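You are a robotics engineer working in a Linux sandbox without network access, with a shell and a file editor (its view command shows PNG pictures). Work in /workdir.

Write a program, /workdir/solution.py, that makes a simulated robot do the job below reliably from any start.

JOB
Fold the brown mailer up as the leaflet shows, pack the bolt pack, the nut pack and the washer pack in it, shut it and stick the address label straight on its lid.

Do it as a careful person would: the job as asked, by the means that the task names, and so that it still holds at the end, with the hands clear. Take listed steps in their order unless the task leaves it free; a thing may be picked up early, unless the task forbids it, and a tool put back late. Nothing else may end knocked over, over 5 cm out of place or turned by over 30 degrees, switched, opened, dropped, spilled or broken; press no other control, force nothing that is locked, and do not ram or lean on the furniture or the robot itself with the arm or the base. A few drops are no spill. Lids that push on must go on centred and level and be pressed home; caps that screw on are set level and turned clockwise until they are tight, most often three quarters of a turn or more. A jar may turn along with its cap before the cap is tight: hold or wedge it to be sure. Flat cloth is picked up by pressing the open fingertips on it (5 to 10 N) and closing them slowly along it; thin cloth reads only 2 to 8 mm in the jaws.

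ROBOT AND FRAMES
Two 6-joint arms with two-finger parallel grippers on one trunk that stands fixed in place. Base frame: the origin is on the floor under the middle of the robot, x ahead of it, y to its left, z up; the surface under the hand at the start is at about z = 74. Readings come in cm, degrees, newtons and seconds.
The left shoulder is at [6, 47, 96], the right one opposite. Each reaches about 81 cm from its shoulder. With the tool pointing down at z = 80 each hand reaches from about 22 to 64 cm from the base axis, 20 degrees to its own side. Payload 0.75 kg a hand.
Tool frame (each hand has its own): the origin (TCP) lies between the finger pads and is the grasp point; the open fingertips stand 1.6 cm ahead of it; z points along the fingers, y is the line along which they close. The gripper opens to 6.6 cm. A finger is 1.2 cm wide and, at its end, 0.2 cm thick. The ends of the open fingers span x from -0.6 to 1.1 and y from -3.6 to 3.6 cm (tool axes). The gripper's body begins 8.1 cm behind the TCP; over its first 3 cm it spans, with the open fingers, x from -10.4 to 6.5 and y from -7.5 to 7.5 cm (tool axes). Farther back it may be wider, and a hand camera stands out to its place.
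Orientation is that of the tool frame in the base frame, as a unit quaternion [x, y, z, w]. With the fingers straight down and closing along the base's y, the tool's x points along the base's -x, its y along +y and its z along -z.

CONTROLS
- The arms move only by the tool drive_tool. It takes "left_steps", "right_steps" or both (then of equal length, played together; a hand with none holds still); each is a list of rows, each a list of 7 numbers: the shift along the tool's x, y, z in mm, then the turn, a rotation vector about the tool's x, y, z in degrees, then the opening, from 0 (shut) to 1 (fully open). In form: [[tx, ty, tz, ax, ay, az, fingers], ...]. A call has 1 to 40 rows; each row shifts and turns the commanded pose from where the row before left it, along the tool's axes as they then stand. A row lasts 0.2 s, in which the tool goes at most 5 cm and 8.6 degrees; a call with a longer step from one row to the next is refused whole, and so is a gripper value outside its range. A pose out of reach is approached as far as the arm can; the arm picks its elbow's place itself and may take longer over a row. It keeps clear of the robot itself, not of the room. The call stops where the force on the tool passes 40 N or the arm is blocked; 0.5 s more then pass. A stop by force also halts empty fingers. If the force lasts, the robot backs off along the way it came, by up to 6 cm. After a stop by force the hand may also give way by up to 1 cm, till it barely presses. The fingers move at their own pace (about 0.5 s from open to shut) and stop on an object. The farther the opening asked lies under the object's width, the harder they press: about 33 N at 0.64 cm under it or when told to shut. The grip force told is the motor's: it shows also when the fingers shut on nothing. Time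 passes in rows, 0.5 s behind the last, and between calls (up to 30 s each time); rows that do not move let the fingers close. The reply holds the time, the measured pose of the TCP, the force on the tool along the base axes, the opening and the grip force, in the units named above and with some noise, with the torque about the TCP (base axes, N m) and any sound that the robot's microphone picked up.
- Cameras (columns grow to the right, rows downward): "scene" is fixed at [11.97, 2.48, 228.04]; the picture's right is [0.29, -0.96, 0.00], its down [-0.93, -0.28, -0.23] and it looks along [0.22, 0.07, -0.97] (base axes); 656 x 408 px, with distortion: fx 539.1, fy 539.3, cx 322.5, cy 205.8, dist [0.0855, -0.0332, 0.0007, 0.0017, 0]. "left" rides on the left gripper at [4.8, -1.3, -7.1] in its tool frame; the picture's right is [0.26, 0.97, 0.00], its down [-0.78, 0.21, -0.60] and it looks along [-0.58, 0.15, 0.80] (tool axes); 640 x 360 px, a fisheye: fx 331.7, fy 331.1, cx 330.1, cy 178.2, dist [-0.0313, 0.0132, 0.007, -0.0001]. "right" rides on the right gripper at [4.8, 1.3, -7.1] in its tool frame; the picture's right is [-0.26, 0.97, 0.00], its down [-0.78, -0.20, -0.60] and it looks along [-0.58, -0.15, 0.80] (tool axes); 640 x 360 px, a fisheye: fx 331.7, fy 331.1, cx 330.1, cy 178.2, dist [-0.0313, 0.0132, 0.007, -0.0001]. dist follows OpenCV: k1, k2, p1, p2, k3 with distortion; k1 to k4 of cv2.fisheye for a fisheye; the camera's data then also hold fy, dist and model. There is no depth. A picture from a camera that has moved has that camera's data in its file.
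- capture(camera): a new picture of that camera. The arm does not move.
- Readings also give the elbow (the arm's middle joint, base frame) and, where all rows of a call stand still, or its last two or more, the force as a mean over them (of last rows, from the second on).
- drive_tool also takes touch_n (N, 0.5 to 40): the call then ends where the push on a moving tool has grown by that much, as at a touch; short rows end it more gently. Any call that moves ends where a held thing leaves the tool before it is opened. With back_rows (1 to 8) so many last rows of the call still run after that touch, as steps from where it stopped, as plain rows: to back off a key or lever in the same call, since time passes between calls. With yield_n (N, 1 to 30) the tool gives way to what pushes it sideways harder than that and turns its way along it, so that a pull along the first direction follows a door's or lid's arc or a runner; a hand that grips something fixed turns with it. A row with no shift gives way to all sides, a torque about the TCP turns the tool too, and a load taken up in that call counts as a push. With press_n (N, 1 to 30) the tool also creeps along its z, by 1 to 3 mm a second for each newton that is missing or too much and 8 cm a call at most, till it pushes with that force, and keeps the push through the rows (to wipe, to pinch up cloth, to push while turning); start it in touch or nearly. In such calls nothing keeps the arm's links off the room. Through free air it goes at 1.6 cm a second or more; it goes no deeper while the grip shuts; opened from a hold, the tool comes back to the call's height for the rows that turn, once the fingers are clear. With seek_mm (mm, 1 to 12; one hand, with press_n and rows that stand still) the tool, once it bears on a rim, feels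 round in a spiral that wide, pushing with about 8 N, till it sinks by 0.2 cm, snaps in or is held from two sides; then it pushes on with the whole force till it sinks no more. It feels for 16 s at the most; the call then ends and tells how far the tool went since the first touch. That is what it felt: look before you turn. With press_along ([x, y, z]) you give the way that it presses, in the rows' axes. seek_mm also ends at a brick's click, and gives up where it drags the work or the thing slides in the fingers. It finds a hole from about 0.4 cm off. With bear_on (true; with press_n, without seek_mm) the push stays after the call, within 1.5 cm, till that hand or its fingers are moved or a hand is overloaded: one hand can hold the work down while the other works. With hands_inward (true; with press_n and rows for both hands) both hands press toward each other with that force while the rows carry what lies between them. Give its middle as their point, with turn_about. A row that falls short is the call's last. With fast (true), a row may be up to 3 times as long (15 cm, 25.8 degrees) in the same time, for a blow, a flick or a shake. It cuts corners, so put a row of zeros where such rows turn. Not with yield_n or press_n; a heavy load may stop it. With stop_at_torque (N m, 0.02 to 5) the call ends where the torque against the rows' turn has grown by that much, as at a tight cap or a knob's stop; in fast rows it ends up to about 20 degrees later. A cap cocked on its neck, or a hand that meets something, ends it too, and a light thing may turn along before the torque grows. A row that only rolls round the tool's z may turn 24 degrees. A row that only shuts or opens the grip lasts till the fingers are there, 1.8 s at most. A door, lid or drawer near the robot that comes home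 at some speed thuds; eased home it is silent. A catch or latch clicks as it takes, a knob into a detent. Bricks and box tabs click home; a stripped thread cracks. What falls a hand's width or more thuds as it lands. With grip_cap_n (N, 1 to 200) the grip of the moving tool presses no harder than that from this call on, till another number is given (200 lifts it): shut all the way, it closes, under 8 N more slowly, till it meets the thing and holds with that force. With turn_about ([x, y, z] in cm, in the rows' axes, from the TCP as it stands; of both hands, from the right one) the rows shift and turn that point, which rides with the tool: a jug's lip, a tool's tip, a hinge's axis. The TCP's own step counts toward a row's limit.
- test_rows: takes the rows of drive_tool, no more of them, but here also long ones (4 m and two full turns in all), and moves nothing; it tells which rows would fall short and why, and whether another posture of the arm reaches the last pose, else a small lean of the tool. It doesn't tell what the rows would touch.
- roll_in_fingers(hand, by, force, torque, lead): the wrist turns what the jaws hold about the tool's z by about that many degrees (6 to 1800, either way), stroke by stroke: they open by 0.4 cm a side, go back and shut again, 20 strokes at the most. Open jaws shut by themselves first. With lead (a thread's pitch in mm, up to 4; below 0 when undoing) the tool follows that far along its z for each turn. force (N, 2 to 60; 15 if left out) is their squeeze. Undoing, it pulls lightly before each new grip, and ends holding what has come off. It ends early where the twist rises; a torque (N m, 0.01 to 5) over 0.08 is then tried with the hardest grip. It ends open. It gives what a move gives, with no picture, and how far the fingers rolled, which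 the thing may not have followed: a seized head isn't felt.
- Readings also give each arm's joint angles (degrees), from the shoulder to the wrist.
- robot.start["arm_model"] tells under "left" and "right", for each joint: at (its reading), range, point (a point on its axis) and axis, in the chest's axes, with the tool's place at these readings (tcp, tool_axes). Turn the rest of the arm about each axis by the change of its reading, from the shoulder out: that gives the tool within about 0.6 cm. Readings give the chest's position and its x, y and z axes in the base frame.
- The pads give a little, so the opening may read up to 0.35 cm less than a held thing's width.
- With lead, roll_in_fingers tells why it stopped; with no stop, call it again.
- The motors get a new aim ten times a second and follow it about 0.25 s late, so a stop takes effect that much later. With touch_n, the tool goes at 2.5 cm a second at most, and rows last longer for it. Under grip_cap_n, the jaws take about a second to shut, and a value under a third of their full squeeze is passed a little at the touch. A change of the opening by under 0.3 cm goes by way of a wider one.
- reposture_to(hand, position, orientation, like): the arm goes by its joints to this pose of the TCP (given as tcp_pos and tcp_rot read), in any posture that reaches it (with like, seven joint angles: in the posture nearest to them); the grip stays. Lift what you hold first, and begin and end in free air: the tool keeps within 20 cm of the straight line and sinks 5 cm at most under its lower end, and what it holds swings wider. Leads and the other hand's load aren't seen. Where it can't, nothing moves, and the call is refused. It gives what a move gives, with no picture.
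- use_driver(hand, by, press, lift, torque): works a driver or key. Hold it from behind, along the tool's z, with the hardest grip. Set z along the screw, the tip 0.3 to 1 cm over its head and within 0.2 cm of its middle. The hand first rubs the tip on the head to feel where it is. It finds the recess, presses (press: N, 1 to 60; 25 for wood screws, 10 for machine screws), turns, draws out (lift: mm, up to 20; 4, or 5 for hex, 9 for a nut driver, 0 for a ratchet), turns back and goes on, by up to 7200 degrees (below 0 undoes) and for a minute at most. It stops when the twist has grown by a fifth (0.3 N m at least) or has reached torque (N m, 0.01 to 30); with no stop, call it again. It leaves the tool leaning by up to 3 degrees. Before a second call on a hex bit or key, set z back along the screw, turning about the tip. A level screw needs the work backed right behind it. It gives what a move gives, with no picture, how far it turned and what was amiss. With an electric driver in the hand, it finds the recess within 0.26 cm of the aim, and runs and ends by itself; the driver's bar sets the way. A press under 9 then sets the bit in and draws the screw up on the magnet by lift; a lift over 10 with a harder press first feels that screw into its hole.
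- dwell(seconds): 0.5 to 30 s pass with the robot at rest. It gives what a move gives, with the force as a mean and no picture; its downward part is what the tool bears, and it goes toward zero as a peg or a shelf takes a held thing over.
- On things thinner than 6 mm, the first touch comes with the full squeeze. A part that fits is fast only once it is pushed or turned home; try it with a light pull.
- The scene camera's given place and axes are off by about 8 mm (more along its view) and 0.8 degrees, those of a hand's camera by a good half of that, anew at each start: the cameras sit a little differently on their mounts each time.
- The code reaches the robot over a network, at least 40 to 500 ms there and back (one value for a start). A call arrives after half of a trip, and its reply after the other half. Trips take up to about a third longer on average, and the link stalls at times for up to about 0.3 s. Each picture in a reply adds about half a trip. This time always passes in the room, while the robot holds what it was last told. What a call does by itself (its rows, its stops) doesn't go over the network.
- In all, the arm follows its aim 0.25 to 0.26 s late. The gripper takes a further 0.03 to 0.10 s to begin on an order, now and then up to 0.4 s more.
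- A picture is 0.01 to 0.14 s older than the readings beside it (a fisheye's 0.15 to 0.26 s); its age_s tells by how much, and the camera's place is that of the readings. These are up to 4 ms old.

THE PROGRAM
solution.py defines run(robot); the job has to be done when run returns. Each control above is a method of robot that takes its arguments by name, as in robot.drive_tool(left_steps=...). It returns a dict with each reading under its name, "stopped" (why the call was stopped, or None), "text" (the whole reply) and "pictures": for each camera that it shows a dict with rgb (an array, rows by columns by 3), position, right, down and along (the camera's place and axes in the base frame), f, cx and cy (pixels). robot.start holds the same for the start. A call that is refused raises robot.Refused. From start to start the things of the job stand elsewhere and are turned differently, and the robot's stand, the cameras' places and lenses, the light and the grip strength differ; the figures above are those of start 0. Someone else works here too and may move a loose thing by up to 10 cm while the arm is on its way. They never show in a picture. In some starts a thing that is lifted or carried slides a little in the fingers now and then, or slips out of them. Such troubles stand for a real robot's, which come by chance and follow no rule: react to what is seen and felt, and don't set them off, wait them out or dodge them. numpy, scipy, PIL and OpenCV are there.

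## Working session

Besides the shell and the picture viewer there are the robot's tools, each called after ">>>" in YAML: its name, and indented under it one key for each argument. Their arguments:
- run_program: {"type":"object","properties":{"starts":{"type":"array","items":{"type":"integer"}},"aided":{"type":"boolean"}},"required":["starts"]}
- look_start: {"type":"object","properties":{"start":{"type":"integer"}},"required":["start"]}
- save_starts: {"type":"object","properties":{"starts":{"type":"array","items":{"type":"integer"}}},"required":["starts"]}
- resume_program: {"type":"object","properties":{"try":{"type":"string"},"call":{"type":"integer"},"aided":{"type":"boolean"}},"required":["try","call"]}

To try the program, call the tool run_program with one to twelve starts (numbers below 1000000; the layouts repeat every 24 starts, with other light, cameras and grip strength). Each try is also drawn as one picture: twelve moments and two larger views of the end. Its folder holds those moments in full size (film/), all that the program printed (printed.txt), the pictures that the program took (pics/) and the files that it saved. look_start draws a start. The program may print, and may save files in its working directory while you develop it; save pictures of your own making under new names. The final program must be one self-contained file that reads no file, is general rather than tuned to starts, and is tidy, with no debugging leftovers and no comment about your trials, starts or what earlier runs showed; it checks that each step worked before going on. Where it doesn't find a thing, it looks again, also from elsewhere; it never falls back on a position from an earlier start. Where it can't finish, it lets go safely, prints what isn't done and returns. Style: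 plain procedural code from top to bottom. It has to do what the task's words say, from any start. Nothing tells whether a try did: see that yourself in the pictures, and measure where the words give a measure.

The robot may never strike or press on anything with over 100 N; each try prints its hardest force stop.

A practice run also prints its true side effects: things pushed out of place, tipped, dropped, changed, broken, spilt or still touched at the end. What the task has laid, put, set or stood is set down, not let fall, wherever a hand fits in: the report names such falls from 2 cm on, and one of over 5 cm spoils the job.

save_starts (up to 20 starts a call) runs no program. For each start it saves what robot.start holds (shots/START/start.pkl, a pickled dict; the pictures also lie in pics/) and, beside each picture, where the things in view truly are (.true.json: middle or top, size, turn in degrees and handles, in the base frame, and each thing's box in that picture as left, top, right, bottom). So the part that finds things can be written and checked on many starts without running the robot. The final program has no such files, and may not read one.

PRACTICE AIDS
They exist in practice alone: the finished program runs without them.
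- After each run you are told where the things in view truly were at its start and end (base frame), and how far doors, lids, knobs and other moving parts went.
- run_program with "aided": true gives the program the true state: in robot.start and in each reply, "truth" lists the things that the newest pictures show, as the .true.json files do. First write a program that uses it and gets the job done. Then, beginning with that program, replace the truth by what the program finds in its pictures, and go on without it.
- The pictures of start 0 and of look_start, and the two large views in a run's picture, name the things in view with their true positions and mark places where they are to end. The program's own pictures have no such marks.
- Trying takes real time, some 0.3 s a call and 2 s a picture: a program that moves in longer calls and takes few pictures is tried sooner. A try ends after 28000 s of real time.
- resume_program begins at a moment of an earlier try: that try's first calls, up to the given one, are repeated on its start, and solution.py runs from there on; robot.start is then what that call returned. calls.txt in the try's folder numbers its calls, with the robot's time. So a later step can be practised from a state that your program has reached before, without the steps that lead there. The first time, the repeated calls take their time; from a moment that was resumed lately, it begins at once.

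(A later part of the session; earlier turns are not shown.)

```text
truly, at the start (base frame, cm): brown mailer middle [40.9, -0.7, 74.1], turned -88.0 degrees; bolt pack middle [57.6, 14.9, 75.0], turned 19.0 degrees; brown mailer inside top [41.3, -0.7, 74.3], turned -88.0 degrees; nut pack middle [45.2, 23.0, 74.9], turned 88.0 degrees; washer pack middle [64.6, 41.4, 74.9], turned 117.0 degrees; address label middle [50.4, -29.4, 81.5], turned -93.0 degrees; brown mailer right front ear middle [33.7, -11.4, 74.1], turned to -0.0 degrees (shut 90.0, open 0.0); brown mailer front wall middle [33.3, -0.9, 74.1], turned to 0.0 degrees (shut 90.0, open 0.0); brown mailer left front ear middle [33.1, 9.5, 74.1], turned to -0.0 degrees (shut 90.0, open 0.0); brown mailer right outer wall middle [41.2, -11.8, 74.1], turned to -0.0 degrees (shut 90.0, open 0.0); brown mailer left inner wall middle [40.4, 16.0, 74.1], turned to 0.0 degrees (shut 90.0, open 0.0); brown mailer left wall top middle [40.5, 13.2, 74.1], turned to -0.0 degrees (shut 90.0, open 0.0); brown mailer right wall top middle [41.3, -14.6, 74.1], turned to -0.0 degrees (shut 90.0, open 0.0); brown mailer left outer wall middle [40.6, 10.4, 74.1], turned to -0.0 degrees (shut 90.0, open 0.0); brown mailer right inner wall middle [41.3, -17.4, 74.1], turned to 0.0 degrees (shut 90.0, open 0.0); brown mailer right back ear middle [48.7, -11.0, 74.1], turned to 0.0 degrees (shut 90.0, open 0.0)
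truly, at the end (base frame, cm): brown mailer middle [43.4, 1.9, 74.1], turned -89.0 degrees; brown mailer inside top [43.8, 1.9, 74.3], turned -89.0 degrees; address label middle [43.7, 1.7, 79.1], turned -89.0 degrees; label feeder middle [54.9, -29.7, 77.7], turned -93.0 degrees; brown mailer left wall top middle [43.2, 10.2, 79.2], turned to 82.9 degrees (shut 90.0, open 0.0); brown mailer left front ear middle [40.0, 10.1, 76.7], turned to 89.4 degrees (shut 90.0, open 0.0); brown mailer left outer wall middle [43.2, 10.5, 76.7], turned to 89.5 degrees (shut 90.0, open 0.0); brown mailer left inner wall middle [43.2, 9.8, 76.8], turned to 96.2 degrees (shut 90.0, open 0.0); brown mailer left lid wing middle [43.2, 9.1, 77.1], turned to 96.8 degrees (shut 90.0, open 0.0); brown mailer right wall top middle [43.5, -6.4, 79.1], turned to 93.5 degrees (shut 90.0, open 0.0); brown mailer right front ear middle [40.4, -6.4, 76.7], turned to 89.4 degrees (shut 90.0, open 0.0); brown mailer right outer wall middle [43.5, -6.7, 76.7], turned to 89.4 degrees (shut 90.0, open 0.0); brown mailer right inner wall middle [43.5, -6.0, 76.7], turned to 85.7 degrees (shut 90.0, open 0.0); brown mailer right lid wing middle [43.5, -5.3, 77.1], turned to 96.9 degrees (shut 90.0, open 0.0); brown mailer lid middle [43.4, 1.9, 78.9], turned to 91.2 degrees (shut 90.0, open 0.0); yellow refill tube middle [44.5, 61.7, 77.0], turned -76.0 degrees
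truly, parts that move: brown mailer right front ear turns from 90 (shut) to 0 (open) degrees: -0 at the start, -29.4 to 168.8 on the way, 89.4 at the end; brown mailer front wall turns from 90 (shut) to 0 (open) degrees: 0 at the start, 0 to 149.2 on the way, 84.9 at the end; brown mailer left front ear turns from 90 (shut) to 0 (open) degrees: -0 at the start, -29.4 to 161.6 on the way, 89.4 at the end; brown mailer right outer wall turns from 90 (shut) to 0 (open) degrees: -0 at the start, -0.1 to 90.5 on the way, 89.4 at the end; brown mailer left inner wall turns from 90 (shut) to 0 (open) degrees: 0 at the start, 0 to 109.6 on the way, 96.2 at the end; brown mailer left wall top turns from 90 (shut) to 0 (open) degrees: -0 at the start, -0.1 to 99.2 on the way, 82.9 at the end; brown mailer right wall top turns from 90 (shut) to 0 (open) degrees: -0 at the start, -0.1 to 98.9 on the way, 93.5 at the end; brown mailer left outer wall turns from 90 (shut) to 0 (open) degrees: -0 at the start, -0.5 to 90.3 on the way, 89.5 at the end
The mailer is folded, packed, shut and labelled.

start 21: the program ran to its end; ended at 1224 s after 590 calls; force stops 1, the hardest at 40 N; side effects: none; picture: runs/070_start21/film.png
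truly, at the start (base frame, cm): brown mailer middle [32.9, -9.3, 74.1], turned 13.0 degrees; bolt pack middle [31.7, 23.9, 75.0], turned -44.0 degrees; brown mailer inside top [32.9, -8.9, 74.3], turned 13.0 degrees; nut pack middle [53.9, 14.3, 74.9], turned 13.0 degrees; washer pack middle [51.3, 32.1, 74.9], turned 41.0 degrees; address label middle [36.0, -28.7, 81.5], turned -115.0 degrees; brown mailer right lid wing middle [38.6, 7.6, 74.1], turned to 0.0 degrees (shut 90.0, open 0.0); brown mailer tuck flap middle [28.1, 12.4, 74.1], turned to -0.0 degrees (shut 90.0, open 0.0); brown mailer front wall middle [34.6, -16.8, 74.1], turned to 0.0 degrees (shut 90.0, open 0.0); brown mailer lid middle [29.6, 5.5, 74.1], turned to -0.0 degrees (shut 90.0, open 0.0); brown mailer left front ear middle [24.4, -18.9, 74.1], turned to -0.0 degrees (shut 90.0, open 0.0); brown mailer right back ear middle [41.5, 0.3, 74.1], turned to 0.0 degrees (shut 90.0, open 0.0); brown mailer left outer wall middle [22.1, -11.7, 74.1], turned to -0.0 degrees (shut 90.0, open 0.0); brown mailer back wall middle [31.3, -1.8, 74.1], turned to -0.0 degrees (shut 90.0, open 0.0); brown mailer right front ear middle [44.8, -14.4, 74.1], turned to -0.0 degrees (shut 90.0, open 0.0); brown mailer right outer wall middle [43.8, -6.9, 74.1], turned to -0.0 degrees (shut 90.0, open 0.0)
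truly, at the end (base frame, cm): brown mailer middle [43.7, 2.4, 74.1], turned -90.0 degrees; brown mailer inside top [44.1, 2.4, 74.3], turned -90.0 degrees; address label middle [43.7, 2.5, 79.1], turned -90.0 degrees; label feeder middle [40.0, -30.6, 77.7], turned -115.0 degrees; brown mailer left wall top middle [43.7, 10.7, 79.2], turned to 81.4 degrees (shut 90.0, open 0.0); brown mailer left front ear middle [40.6, 10.7, 76.7], turned to 89.4 degrees (shut 90.0, open 0.0); brown mailer left outer wall middle [43.7, 11.0, 76.7], turned to 89.5 degrees (shut 90.0, open 0.0); brown mailer left inner wall middle [43.7, 10.3, 76.8], turned to 97.7 degrees (shut 90.0, open 0.0); brown mailer left lid wing middle [43.7, 9.7, 77.1], turned to 96.1 degrees (shut 90.0, open 0.0); brown mailer right wall top middle [43.7, -5.9, 79.1], turned to 93.9 degrees (shut 90.0, open 0.0); brown mailer right front ear middle [40.5, -5.9, 76.7], turned to 89.4 degrees (shut 90.0, open 0.0); brown mailer right outer wall middle [43.7, -6.2, 76.7], turned to 89.4 degrees (shut 90.0, open 0.0); brown mailer right inner wall middle [43.7, -5.5, 76.7], turned to 85.3 degrees (shut 90.0, open 0.0); brown mailer right lid wing middle [43.7, -4.9, 77.1], turned to 95.4 degrees (shut 90.0, open 0.0); brown mailer lid middle [43.7, 2.4, 78.9], turned to 91.3 degrees (shut 90.0, open 0.0); red refill tube middle [41.2, 61.5, 77.0], turned -73.0 degrees
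truly, parts that move: brown mailer right lid wing turns from 90 (shut) to 0 (open) degrees: 0 at the start, -1.9 to 163.7 on the way, 95.4 at the end; brown mailer tuck flap turns from 90 (shut) to 0 (open) degrees: -0 at the start, -0.1 to 126.8 on the way, 88.1 at the end; brown mailer front wall turns from 90 (shut) to 0 (open) degrees: 0 at the start, 0 to 149.7 on the way, 84.9 at the end; brown mailer lid turns from 90 (shut) to 0 (open) degrees: -0 at the start, -6.7 to 91.3 on the way, 91.3 at the end; brown mailer left front ear turns from 90 (shut) to 0 (open) degrees: -0 at the start, -31.5 to 162.8 on the way, 89.4 at the end; brown mailer right back ear turns from 90 (shut) to 0 (open) degrees: 0 at the start, 0 to 152.9 on the way, 89.4 at the end; brown mailer left outer wall turns from 90 (shut) to 0 (open) degrees: -0 at the start, -0.2 to 90.5 on the way, 89.5 at the end; brown mailer back wall turns from 90 (shut) to 0 (open) degrees: -0 at the start, -0 to 132 on the way, 91.4 at the end
slide the blank to its place: stopped in row 23 (left hand): the force on the tool passed its limit at 40 N (the readings are from after the stop); the commanded pose is now the measured one
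pack the bolt pack: the bolt pack is not in the fingers
The mailer is folded, packed, shut and labelled.

start 22: the program ran to its end; ended at 971 s after 552 calls; force stops 0; side effects: none; picture: runs/070_start22/film.png
truly, at the start (base frame, cm): brown mailer middle [35.4, -6.4, 74.1], turned 75.0 degrees; bolt pack middle [46.7, 21.1, 75.0], turned 76.0 degrees; brown mailer inside top [35.0, -6.3, 74.3], turned 75.0 degrees; nut pack middle [44.0, 30.9, 74.9], turned 47.0 degrees; washer pack middle [32.3, 15.3, 74.9], turned 75.0 degrees; address label middle [47.3, -30.4, 81.5], turned -119.0 degrees; brown mailer right inner wall middle [39.6, 9.7, 74.1], turned to -0.0 degrees (shut 90.0, open 0.0); brown mailer right back ear middle [30.8, 5.6, 74.1], turned to 0.0 degrees (shut 90.0, open 0.0); brown mailer right wall top middle [38.9, 7.1, 74.1], turned to -0.0 degrees (shut 90.0, open 0.0); brown mailer right outer wall middle [38.2, 4.3, 74.1], turned to -0.0 degrees (shut 90.0, open 0.0); brown mailer right lid wing middle [23.0, 6.4, 74.1], turned to 0.0 degrees (shut 90.0, open 0.0); brown mailer left outer wall middle [32.6, -17.1, 74.1], turned to -0.0 degrees (shut 90.0, open 0.0); brown mailer right front ear middle [45.3, 1.8, 74.1], turned to -0.0 degrees (shut 90.0, open 0.0); brown mailer back wall middle [28.0, -4.5, 74.1], turned to -0.0 degrees (shut 90.0, open 0.0); brown mailer left back ear middle [25.5, -14.6, 74.1], turned to 0.0 degrees (shut 90.0, open 0.0); brown mailer left wall top middle [31.9, -19.9, 74.1], turned to 0.0 degrees (shut 90.0, open 0.0)
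truly, at the end (base frame, cm): brown mailer inside top [44.0, 1.6, 74.3], turned -91.0 degrees; address label middle [43.6, 1.8, 79.1], turned -92.0 degrees; label feeder middle [51.3, -32.6, 77.7], turned -119.0 degrees; brown mailer left wall top middle [43.8, 9.9, 79.2], turned to 81.8 degrees (shut 90.0, open 0.0); brown mailer left front ear middle [40.7, 10.0, 76.7], turned to 89.4 degrees (shut 90.0, open 0.0); brown mailer left outer wall middle [43.8, 10.2, 76.7], turned to 89.5 degrees (shut 90.0, open 0.0); brown mailer right wall top middle [43.4, -6.6, 79.1], turned to 94.4 degrees (shut 90.0, open 0.0); brown mailer left inner wall middle [43.8, 9.5, 76.8], turned to 97.3 degrees (shut 90.0, open 0.0); brown mailer left lid wing middle [43.9, 8.9, 77.1], turned to 96.1 degrees (shut 90.0, open 0.0); brown mailer right front ear middle [40.3, -6.6, 76.7], turned to 89.4 degrees (shut 90.0, open 0.0); brown mailer right outer wall middle [43.4, -7.0, 76.7], turned to 89.4 degrees (shut 90.0, open 0.0); brown mailer right inner wall middle [43.4, -6.3, 76.7], turned to 84.8 degrees (shut 90.0, open 0.0); brown mailer right lid wing middle [43.5, -5.6, 77.1], turned to 97.3 degrees (shut 90.0, open 0.0); brown mailer lid middle [43.7, 1.6, 78.9], turned to 91.8 degrees (shut 90.0, open 0.0); yellow refill tube middle [39.5, 61.7, 77.0], turned -76.0 degrees; red refill tube middle [46.2, 61.5, 77.0], turned -73.0 degrees
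truly, parts that move: brown mailer right inner wall turns from 90 (shut) to 0 (open) degrees: -0 at the start, -0 to 109.1 on the way, 84.8 at the end; brown mailer right back ear turns from 90 (shut) to 0 (open) degrees: 0 at the start, 0 to 154.3 on the way, 89.4 at the end; brown mailer right wall top turns from 90 (shut) to 0 (open) degrees: -0 at the start, -0.2 to 99.1 on the way, 94.4 at the end; brown mailer right outer wall turns from 90 (shut) to 0 (open) degrees: -0 at the start, -0 to 90.5 on the way, 89.4 at the end; brown mailer right lid wing turns from 90 (shut) to 0 (open) degrees: 0 at the start, -1.4 to 166.8 on the way, 97.3 at the end; brown mailer left outer wall turns from 90 (shut) to 0 (open) degrees: -0 at the start, -1.1 to 89.9 on the way, 89.5 at the end; brown mailer right front ear turns from 90 (shut) to 0 (open) degrees: -0 at the start, -28.2 to 157.4 on the way, 89.4 at the end; brown mailer back wall turns from 90 (shut) to 0 (open) degrees: -0 at the start, -0.1 to 129.8 on the way, 90.8 at the end
The mailer is folded, packed, shut and labelled.

start 23: the program ran to its end; ended at 1172 s after 579 calls; force stops 1, the hardest at 40 N; side effects: none; picture: runs/070_start23/film.png
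truly, at the start (base frame, cm): brown mailer middle [52.3, -4.5, 74.1], turned 98.0 degrees; bolt pack middle [57.0, 23.7, 75.0], turned 5.0 degrees; brown mailer inside top [51.9, -4.6, 74.3], turned 98.0 degrees; nut pack middle [52.2, 31.9, 74.9], turned -124.0 degrees; washer pack middle [62.0, 15.7, 74.9], turned -20.0 degrees; address label middle [51.4, -34.0, 81.5], turned -124.0 degrees; brown mailer tuck flap middle [30.3, -7.5, 74.1], turned to -0.0 degrees (shut 90.0, open 0.0); brown mailer lid middle [37.3, -6.6, 74.1], turned to -0.0 degrees (shut 90.0, open 0.0); brown mailer left lid wing middle [38.5, -15.7, 74.1], turned to 0.0 degrees (shut 90.0, open 0.0); brown mailer back wall middle [44.7, -5.6, 74.1], turned to -0.0 degrees (shut 90.0, open 0.0); brown mailer right lid wing middle [36.0, 2.6, 74.1], turned to 0.0 degrees (shut 90.0, open 0.0); brown mailer left back ear middle [46.3, -15.9, 74.1], turned to 0.0 degrees (shut 90.0, open 0.0); brown mailer right back ear middle [43.5, 4.8, 74.1], turned to 0.0 degrees (shut 90.0, open 0.0); brown mailer right inner wall middle [50.1, 12.0, 74.1], turned to 0.0 degrees (shut 90.0, open 0.0); brown mailer right wall top middle [50.4, 9.3, 74.1], turned to -0.0 degrees (shut 90.0, open 0.0); brown mailer left outer wall middle [53.8, -15.5, 74.1], turned to -0.0 degrees (shut 90.0, open 0.0)
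truly, at the end (base frame, cm): address label middle [44.1, 0.3, 79.1], turned -90.0 degrees; label feeder middle [55.1, -36.5, 77.7], turned -124.0 degrees; brown mailer left wall top middle [44.1, 8.8, 79.2], turned to 81.4 degrees (shut 90.0, open 0.0); brown mailer right wall top middle [43.9, -7.8, 79.1], turned to 93.8 degrees (shut 90.0, open 0.0); brown mailer left front ear middle [41.0, 8.8, 76.7], turned to 89.4 degrees (shut 90.0, open 0.0); brown mailer left outer wall middle [44.1, 9.1, 76.7], turned to 89.5 degrees (shut 90.0, open 0.0); brown mailer right front ear middle [40.8, -7.7, 76.7], turned to 89.4 degrees (shut 90.0, open 0.0); brown mailer left inner wall middle [44.1, 8.4, 76.8], turned to 97.6 degrees (shut 90.0, open 0.0); brown mailer right outer wall middle [43.9, -8.1, 76.7], turned to 89.4 degrees (shut 90.0, open 0.0); brown mailer left lid wing middle [44.2, 7.8, 77.1], turned to 95.8 degrees (shut 90.0, open 0.0); brown mailer right inner wall middle [43.9, -7.4, 76.7], turned to 85.4 degrees (shut 90.0, open 0.0); brown mailer right lid wing middle [44.1, -6.7, 77.1], turned to 98.5 degrees (shut 90.0, open 0.0); yellow refill tube middle [44.5, 61.7, 77.0], turned -76.0 degrees; brown mailer lid middle [44.1, 0.5, 78.9], turned to 92.1 degrees (shut 90.0, open 0.0); brown mailer front wall middle [38.7, 0.6, 76.6], turned to 85.2 degrees (shut 90.0, open 0.0); brown mailer tuck flap middle [39.2, 0.5, 76.5], turned to 87.1 degrees (shut 90.0, open 0.0)
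truly, parts that move: brown mailer tuck flap turns from 90 (shut) to 0 (open) degrees: -0 at the start, -0 to 111.7 on the way, 87.1 at the end; brown mailer lid turns from 90 (shut) to 0 (open) degrees: -0 at the start, -0.9 to 92.1 on the way, 92.1 at the end; brown mailer left lid wing turns from 90 (shut) to 0 (open) degrees: 0 at the start, -13 to 164.4 on the way, 95.8 at the end; brown mailer back wall turns from 90 (shut) to 0 (open) degrees: -0 at the start, -0 to 129.9 on the way, 90.5 at the end; brown mailer right lid wing turns from 90 (shut) to 0 (open) degrees: 0 at the start, -2 to 168.9 on the way, 98.5 at the end; brown mailer left back ear turns from 90 (shut) to 0 (open) degrees: 0 at the start, -3.3 to 150.1 on the way, 89.4 at the end; brown mailer right back ear turns from 90 (shut) to 0 (open) degrees: 0 at the start, 0 to 152.6 on the way, 89.4 at the end; brown mailer right inner wall turns from 90 (shut) to 0 (open) degrees: 0 at the start, 0 to 109.7 on the way, 85.4 at the end
slide the blank to its place: stopped in row 17 (right hand): the force on the tool passed its limit at 40 N (the readings are from after the stop); the commanded pose is now the measured one
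The mailer is folded, packed, shut and labelled.
```

```bash
cd /workdir; ls; ls runs | tail -15; wc -l src/*.py; cat mk.sh
```

```text
data
dev
mk.sh
pics
runs
shots
solution.py
src
src_064
start0
v
069_start6
069_start8
069_start9
070_start10
070_start12
070_start14
070_start15
070_start18
070_start19
070_start20
070_start21
070_start22
070_start23
070_start3
070_start7
    96 src/00_head.py
   238 src/10_arm.py
    82 src/20_cam.py
   203 src/30_blank.py
   120 src/40_model.py
   198 src/45_track.py
    62 src/47_sheets.py
   177 src/50_travel.py
    91 src/52_inspect.py
   160 src/55_blank.py
   310 src/60_fold.py
   185 src/65_packs.py
   128 src/70_lid.py
   164 src/75_label.py
   248 src/90_job.py
  2462 total
#!/bin/bash
# mk.sh experiment.py [try/checkpoint]
cd /workdir; cat src/[0-9]*.py dev/devlib.py dev/common.py dev/$1 > solution.py
[ -n "$2" ] && echo "RESUME='$2'" >> solution.py
python3 -c "import ast;ast.parse(open('solution.py').read())"; date
```

```bash
cd /workdir; ls runs/070_start3; grep -n -i -E "nut|setback|refused|park" runs/070_start3/out.txt | cut -c1-220 | head -70
```

```text
calls.txt
film
film.png
find_the_things.ck
lay_the_bolt_pack_aside.ck
lay_the_nut_pack_aside.ck
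lay_the_washer_pack_aside.ck
lift_the_front_wall.ck
log.pkl
move_the_mailer.ck
out.txt
pack_the_bolt_pack.ck
pics
printed.txt
raise_the_back_wall.ck
raise_the_front_wall.ck
raise_the_left_wall.ck
raise_the_right_wall.ck
roll_the_left_wall_in.ck
roll_the_right_wall_in.ck
slide_the_blank_to_its_place.ck
solution.py
square_the_front_wall.ck
turn_the_left_back_ear_in.ck
turn_the_left_front_ear_in.ck
turn_the_right_back_ear_in.ck
turn_the_right_front_ear_in.ck
21:69 t97 DONE lay the nut pack aside  | ([29.3, 0.1, 74.1], -87.0, 0) llw=0
22:CHECK lay_the_nut_pack_aside call 69 t 97.0
36:SETBACK slide the blank to its place stopped in row 5 (right hand): the force on the tool passed its limit at 40 N (the readings are from after the stop); the commanded pose is now the measured one
159:NOT DONE pack the nut pack
167:NOT DONE pack the nut pack
175:NOT DONE pack the nut pack
183:NOT DONE pack the nut pack
191:NOT DONE pack the nut pack
192:FAILED GiveUp('could not pack the nut pack') 
```

```bash
cd /workdir; cat src/00_head.py src/10_arm.py src/20_cam.py
```

```text
"""Fold the brown mailer, pack the three packs, shut it and label it.

Lengths are in cm and angles in degrees. The mailer's frame has its origin on the table under the middle
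of the mailer's floor, X to the mailer's right, Y toward its lid and Z up.
"""
import re
from contextlib import suppress
from itertools import product

import cv2
import numpy as np
from scipy.ndimage import distance_transform_edt, map_coordinates
from scipy.spatial.transform import Rotation

HANDS = ('left', 'right')
SIGN = {'left': -1, 'right': 1}
OTHER = {'left': 'right', 'right': 'left'}
JOINTS = [0, 1, 3, 4, 5, 6]
EX, EY, EZ = np.eye(3)
FULL_GAP = 6.6
TIP = 1.7                       # fingertips ahead of the TCP
TIP_X = 0.22                    # middle of a fingertip along the tool's x
FRICTION = np.array([0.14, 0.62, 0.34, 0.06, 0.04, 0.22])     # dead band of each joint
GIVE = np.array([1.0, 0.25, 0.22, 1.5, 0.5, 3.0])             # of each joint per N m of load
SAG = np.array([0.0, 0.17, 0.155, 1.2, 0.4, 0.0])             # of each joint per N m of the arm's weight
TRUNK = (np.array([-10.0, 0, 60]), np.eye(3), np.array([26.5, 60, 23.5]))      # middle, axes and half size

world = {}                      # the robot, its last reply and what is known of the things
arms = {}                       # for each hand: its model, its calibration and its commanded pose


class GiveUp(Exception):
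    """The job cannot be finished."""


class Setback(Exception):
    """A move went wrong, and its step is to be tried again."""


class Moved(Exception):
    """A last look showed the thing elsewhere, and the step is to be planned anew."""


# ---------------------------------------------------------------- geometry

def unit(v):
    v = np.asarray(v, float)
    return v / np.linalg.norm(v)


def spin(vector):
    """Rotation matrix of a rotation vector in degrees."""
    return cv2.Rodrigues(np.radians(np.asarray(vector, float)))[0]


def spin_of(matrix):
    return np.degrees(Rotation.from_matrix(matrix).as_rotvec())


def frame(z, y):
    """Axes with this z and with y as near as may be to the one given."""
    z = unit(z)
    y = unit(y - z * (np.asarray(y, float) @ z))
    return np.column_stack([np.cross(y, z), y, z])


def wrap(angle, period=360.0):
    return (angle + period / 2) % period - period / 2


def sind(angle):
    return np.sin(np.radians(angle))


def cosd(angle):
    return np.cos(np.radians(angle))


def robust_fit(misses, x, spread, scales, centre=None, weight=1.0):
    """Gauss-Newton on misses(x), discounting those beyond each scale in turn; x is held near centre by spread."""
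    x = np.array(x, float)
    spread = np.asarray(spread, float)
    centre = x.copy() if centre is None else centre
    steps = np.minimum(0.05 * spread, 0.03)
    for scale in scales:
        now = misses(x)
        J = np.column_stack([(misses(x + step * unit_step) - now) / step for step, unit_step in zip(steps, np.eye(len(x)))])
        change = np.zeros(len(x))
        for _ in range(3):
            weights = weight / scale ** 2 / (1 + ((now + J @ change) / scale) ** 2)
            normal = J.T @ (J * weights[:, None]) + np.diag(spread ** -2.0)
            change = -np.linalg.solve(normal, J.T @ (weights * now) + (x - centre) / spread ** 2)
        x += change
    return x


# ---------------------------------------------------------------- arms

def chain(hand, q):
    """Joint points, joint axes, TCP and tool axes at the joint angles q."""
    arm = arms[hand]
    turn, shift = np.eye(3), np.zeros(3)
    points, axes = [], []
    for point, axis, angle in zip(arm['points'], arm['axes'], q - arm['at']):
        points.append(turn @ point + shift)
        axes.append(turn @ axis)
        step = spin(axis * angle)
        shift = turn @ (point - step @ point) + shift
        turn = turn @ step
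    return np.array(points), np.array(axes), turn @ arm['tcp'] + shift, turn @ arm['tool']


def solve(hand, p, R, q):
    """The joint angles near q that give this pose, or None."""
    q = np.array(q, float)
    for _ in range(60):
        points, axes, now_p, now_R = chain(hand, q)
        error = np.r_[p - now_p, 20 * np.radians(spin_of(R @ now_R.T))]
        if np.linalg.norm(error) < 0.003:
            limits = arms[hand]['limits']
            read = q - arms[hand]['offsets']
            inside = np.all(read > limits[:, 0] + 2) and np.all(read < limits[:, 1] - 2)
            return q if inside and read[2] > 24 else None
        J = np.vstack([np.cross(axes, now_p - points).T, 20 * axes.T])
        step = np.degrees(np.linalg.solve(J.T @ J + 0.05 * np.eye(6), J.T @ error))
        q += step * min(1.0, 20 / (np.abs(step).max() + 1e-9))
    return None


def sag(hand, q):
    """How far each joint hangs past its command under the arm's own weight."""
    points, axes, p, R = chain(hand, q)
    masses = ((0.4 * points[1] + 0.6 * points[2], 0.8, 2), (0.5 * (points[2] + points[4]), 0.75, 3),
              (0.6 * points[4] + 0.4 * p - 1.2 * R[:, 0], 0.75, 6))
    torque = np.zeros(6)
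    for centre, mass, count in masses:
        torque[:count] += np.sum(np.cross(centre - points[:count], -0.098 * mass * EZ) * axes[:count], axis=1)
    return SAG * torque


def read_joints(hand):
    """The joint readings, refined by the finer reading of the TCP."""
    reply = world['reply']
    q = np.array(reply[hand + '_joint angles'], float)[JOINTS]
    points, axes, p, _ = chain(hand, q)
    J = np.radians(np.cross(axes, p - points).T)
    return q + J.T @ np.linalg.solve(J @ J.T + 0.01 * np.eye(3), np.array(reply[hand + '_tcp_pos']) - p)


def joints(hand):
    return read_joints(hand) + arms[hand]['offsets']


def tool_pose(hand):
    """Where the tool truly is."""
    return chain(hand, joints(hand))[2:]


def finger_gap(hand):
    return world['reply'][hand + '_finger_gap']


def set_up_arms(robot):
    world.clear()
    world.update(robot=robot, reply=robot.start, table=74.0, place=None, packs={}, locked=[], obstacles={'trunk': TRUNK})
    chest = np.array(robot.start['chest position'], float)
    chest_axes = np.array(robot.start['chest axes'], float)
    for hand in HANDS:
        model = robot.start['arm_model'][hand]
        axes = np.array(model['axis'], float)[JOINTS] @ chest_axes
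        arms[hand] = dict(points=np.array(model['point'], float)[JOINTS] @ chest_axes + chest,
                          axes=axes / np.linalg.norm(axes, axis=1, keepdims=True),
                          at=np.array(model['at'], float)[JOINTS], limits=np.array(model['range'], float)[JOINTS],
                          tcp=np.array(model['tcp'], float) @ chest_axes + chest,
                          tool=Rotation.from_matrix((np.array(model['tool_axes']) @ chest_axes).T).as_matrix(),
                          offsets=np.zeros(6), mount=np.zeros(6), bias=np.zeros(6), lead=np.zeros(6), opening=1.0,
                          push=np.zeros(3), held=None, way_back=None)
        arms[hand]['aim'] = read_joints(hand)
    for hand in HANDS:
        reposture(hand, joints(hand))


def reposture(hand, q, splits=3):
    """Swing the arm straight through its joints' angles to q; a swing that is refused is made in halves."""
    arm, before = arms[hand], dict(arms[hand])
    lead = np.clip(12 * (q - joints(hand)) * FRICTION, -FRICTION, FRICTION)
    arm.update(command=chain(hand, q - arm['offsets'] + lead - sag(hand, q))[2:], aim=q, bias=np.zeros(6), lead=lead, push=np.zeros(3))
    try:
        anchor([hand])
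    except world['robot'].Refused as refusal:
        arm.update(before)
        say('refused', hand, before['aim'], q)
        if not splits:
            raise Setback(str(refusal))
        for stop in ((before['aim'] + q) / 2, q):
            reposture(hand, stop, splits - 1)


def anchor(hands):
    """Send the arms to the commanded poses that are on record, so that the record is exact."""
    hands = list(hands)
    for _ in range(8):
        hand = hands.pop(0)
        p, R = arms[hand]['command']
        like = np.insert(arms[hand]['aim'] - arms[hand]['offsets'], 2, 0.0)
        world['reply'] = world['robot'].reposture_to(hand=hand, position=p.tolist(), orientation=Rotation.from_matrix(R).as_quat().tolist(),
                                                     like=like.tolist())
        if 'left the tool' in (world['reply']['stopped'] or ''):
            hands = [hand, OTHER[hand]]
        elif world['reply']['stopped'] or not hands:
            break
    take_stock()


def take_stock():
    """After a move that was cut short, guess the commanded poses from the readings."""
    reply = world['reply']
    short = [hand for hand in HANDS if reply['stopped'] or hand + ' hand out of reach' in reply['text']]
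    for hand in short:
        q = read_joints(hand)
        arms[hand].update(command=chain(hand, q - sag(hand, q))[2:], aim=joints(hand), lead=np.zeros(6), bias=np.zeros(6),
                          push=np.zeros(3))
    if reply['stopped']:
        raise Setback(reply['stopped'])


def give(hand, q, push):
    """How far past q each joint must be sent for the fingertips to push with this force."""
    points, axes, p, R = chain(hand, q)
    return GIVE * (np.cross(axes, p + TIP * R[:, 2] - points) @ push) / 100


def rows_for(hand, route):
    """Rows that take the hand through these (true joint angles, opening, push), allowing for sag and friction,
    and the arm's record after each of them."""
    arm = arms[hand]
    rows, states = [], []
    for q, opening, push in route:
        change = q - arm['aim']
        arm['lead'] = np.clip(arm['lead'] + 12 * change * FRICTION, -FRICTION, FRICTION)
        goal_p, goal_R = chain(hand, q - arm['offsets'] + arm['lead'] + arm['bias'] + give(hand, q, push) - sag(hand, q))[2:]
        p, R = arm['command']
        shift, turn = R.T @ (goal_p - p), spin_of(R.T @ goal_R)
        shift *= min(1.0, 4.9 / (np.linalg.norm(shift) + 1e-9))
        turn *= min(1.0, 8.4 / (np.linalg.norm(turn) + 1e-9))
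        rows.append([*(10 * shift).tolist(), *turn.tolist(), float(np.clip(opening, 0, 1))])
        arm.update(command=(p + R @ shift, R @ spin(turn)), aim=q, opening=opening, push=push)
        states.append(dict(arm))
    return rows, states


def play(routes, **options):
    """Play a route for one hand or for both.

    Card that loses touch with a finger ends a call too; the route then goes on, and the caller checks the grip."""
    length = max(len(route) for route in routes.values())
    routes = {hand: route + route[-1:] * (length - len(route)) for hand, route in routes.items()}
    done = 0
    while done < length:
        played = {hand: rows_for(hand, route[done:done + 40]) for hand, route in routes.items()}
        world['reply'] = world['robot'].drive_tool(**{hand + '_steps': rows for hand, (rows, _) in played.items()}, **options)
        lost = re.search(r'in row (\d+).*left the tool', world['reply']['text'])
        count = int(lost[1]) if lost else 40
        if lost:
            for hand, (_, states) in played.items():
                arms[hand].update(states[min(count, len(states)) - 1])
            anchor(HANDS)
        else:
            take_stock()
        done += count


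def plan(hand, poses, speed=12.0, turn_speed=35.0, start=None):
    """A route along straight lines through the poses (TCP, axes, gap or None, push), at cm/s and degrees/s."""
    q, opening, push = start or standing(hand)
    route = []
    for goal_p, goal_R, gap, goal_push in poses:
        p, R = chain(hand, q)[2:]
        turn = spin_of(R.T @ goal_R)
        first_opening, goal_opening = opening, opening if gap is None else gap / FULL_GAP
        first_push = push
        count = int(np.ceil(max(np.linalg.norm(goal_p - p) / speed, np.linalg.norm(turn) / turn_speed,
                                np.linalg.norm(goal_push - push) / 20, 0.1) / 0.2 - 0.01))
        for k in np.arange(1, count + 1) / count:
            last, q = q, solve(hand, p + k * (goal_p - p), R @ spin(k * turn), q)
            if q is None or np.abs(q - last).max() > 45:
                raise Setback('the %s hand cannot reach %s' % (hand, np.round(goal_p, 1)))
            opening, push = first_opening + k * (goal_opening - first_opening), first_push + k * (goal_push - first_push)
            route.append((q, opening, push))
    return route


def standing(hand):
    return arms[hand]['aim'], arms[hand]['opening'], arms[hand]['push']


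def move(hand, poses, speed=12.0, turn_speed=35.0, **options):
    play({hand: plan(hand, poses, speed, turn_speed)}, **options)


def together(steps, speed):
    """Move both hands in step; each step holds a pose for either hand."""
    routes = {hand: [standing(hand)] for hand in HANDS}
    for step in steps:
        ways = {hand: np.linalg.norm(step[hand][0] - chain(hand, routes[hand][-1][0])[2]) + 1e-3 for hand in HANDS}
        seconds = max(0.4, *(way / speed for way in ways.values()))
        parts = {hand: plan(hand, [step[hand]], ways[hand] / seconds, start=routes[hand][-1]) for hand in HANDS}
        for hand, part in parts.items():
            routes[hand] += part + part[-1:] * (max(map(len, parts.values())) - len(part))
    play({hand: route[1:] for hand, route in routes.items()})


def wait(seconds):
    world['reply'] = world['robot'].dwell(seconds=seconds)


def lag(hand):
    """How far the TCP lies from where it was sent."""
    return tool_pose(hand)[0] - chain(hand, arms[hand]['aim'])[2]


def settle(hand, tolerance=0.12, tries=3):
    """In free air, trim the command until the hand stands where it was sent."""
    arm = arms[hand]
    for _ in range(tries):
        if np.linalg.norm(lag(hand)) < tolerance:
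            return
        error = arm['aim'] - joints(hand)
        lead = np.clip(arm['lead'] + 12 * error * FRICTION, -FRICTION, FRICTION)
        arm['bias'] = np.clip(arm['bias'] + np.where(lead * arm['lead'] > 0, 0.8, 0.4) * error, -2, 2)
        arm['lead'] = lead
        play({hand: [standing(hand)] * 2})


# ---------------------------------------------------------------- cameras

MAT_COLOUR = np.array([89.3, 112.3, 98.5])


def balanced(picture):
    """The picture without its camera's colour cast, which is told from the green mat."""
    rgb, key = picture['rgb'].astype(np.float32), picture['camera'] + ' gains'
    pixels = cv2.blur(rgb, (3, 3))[::4, ::4].reshape(-1, 3) + 1
    r, g, b = (pixels / pixels.sum(axis=1, keepdims=True)).T
    mat = (g - r > 0.04) & (g - r < 0.13) & (g > b) & (pixels.sum(axis=1) > 170)
    if mat.mean() > (0.2 if key in world else 0.02):
        gains = np.median(MAT_COLOUR / pixels[mat], axis=0)
        world[key] = (gains / gains.mean()).astype(np.float32)
    return dict(picture, rgb=rgb * world.get(key, 1))


def look(camera):
    """A new picture, with the arm's readings if the camera rides on a hand; the arm first comes to rest."""
    if camera in HANDS:
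        wait(0.6)
    picture = balanced(dict(world['robot'].capture(camera=camera)['pictures'][camera], camera=camera))
    if camera in HANDS:
        picture['q'] = read_joints(camera)
    return picture


def camera_pose(picture, offsets=None, mount=None):
    """The camera's true place and axes."""
    p = np.array(picture['position'], float)
    R = Rotation.from_matrix(np.column_stack([picture['right'], picture['down'], picture['along']])).as_matrix()
    camera = picture['camera']
    if mount is None:
        mount = arms[camera]['mount'] if camera in HANDS else world.get('scene mount', np.zeros(6))
    p, R = p + R @ mount[:3], R @ spin(mount[3:])
    if camera in HANDS:
        offsets = arms[camera]['offsets'] if offsets is None else offsets
        read_p, read_R = chain(camera, picture['q'])[2:]
        true_p, true_R = chain(camera, picture['q'] + offsets)[2:]
        turn = true_R @ read_R.T
        p, R = true_p + turn @ (p - read_p), turn @ R
    return p, R


def to_pixels(picture, local):
    """Pixels of points given in the camera's axes."""
    d = picture['dist']
    x, y, z = local[..., 0], local[..., 1], local[..., 2]
    if picture['model'] == 'fisheye':
        r = np.hypot(x, y) + 1e-9
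        t = np.minimum(np.arctan2(r, z), 1.5)
        k = t * (1 + t ** 2 * (d[0] + t ** 2 * (d[1] + t ** 2 * (d[2] + t ** 2 * d[3])))) / r
        u, v = x * k, y * k
    else:
        x, y = x / np.maximum(z, 1.0), y / np.maximum(z, 1.0)
        r2 = np.minimum(x * x + y * y, 1.2)
        k = 1 + r2 * (d[0] + r2 * (d[1] + r2 * d[4]))
        u = x * k + 2 * d[2] * x * y + d[3] * (r2 + 2 * x * x)
        v = y * k + d[2] * (r2 + 2 * y * y) + 2 * d[3] * x * y
    return np.stack([u * picture['f'] + picture['cx'], v * picture['fy'] + picture['cy']], axis=-1)


def project(picture, points):
    p, R = camera_pose(picture)
    return to_pixels(picture, (np.asarray(points, float) - p) @ R)


def to_rays(picture, pixels):
    """Unit rays through pixels, in the camera's axes."""
    K = np.array([[picture['f'], 0, picture['cx']], [0, picture['fy'], picture['cy']], [0, 0, 1]])
    undistort = cv2.fisheye.undistortPoints if picture['model'] == 'fisheye' else cv2.undistortPoints
    flat = undistort(np.array(pixels, float, order='C').reshape(-1, 1, 2), K, np.array(picture['dist'], float)).reshape(-1, 2)
    rays = np.c_[flat, np.ones(len(flat))]
    return rays / np.linalg.norm(rays, axis=1, keepdims=True)


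def on_plane(pose, rays, height):
    """Where a camera's rays meet the level plane at this height."""
    along = rays @ pose[1].T
    return pose[0] + along * ((height - pose[0][2]) / np.minimum(along[:, 2], -0.05))[:, None]
```

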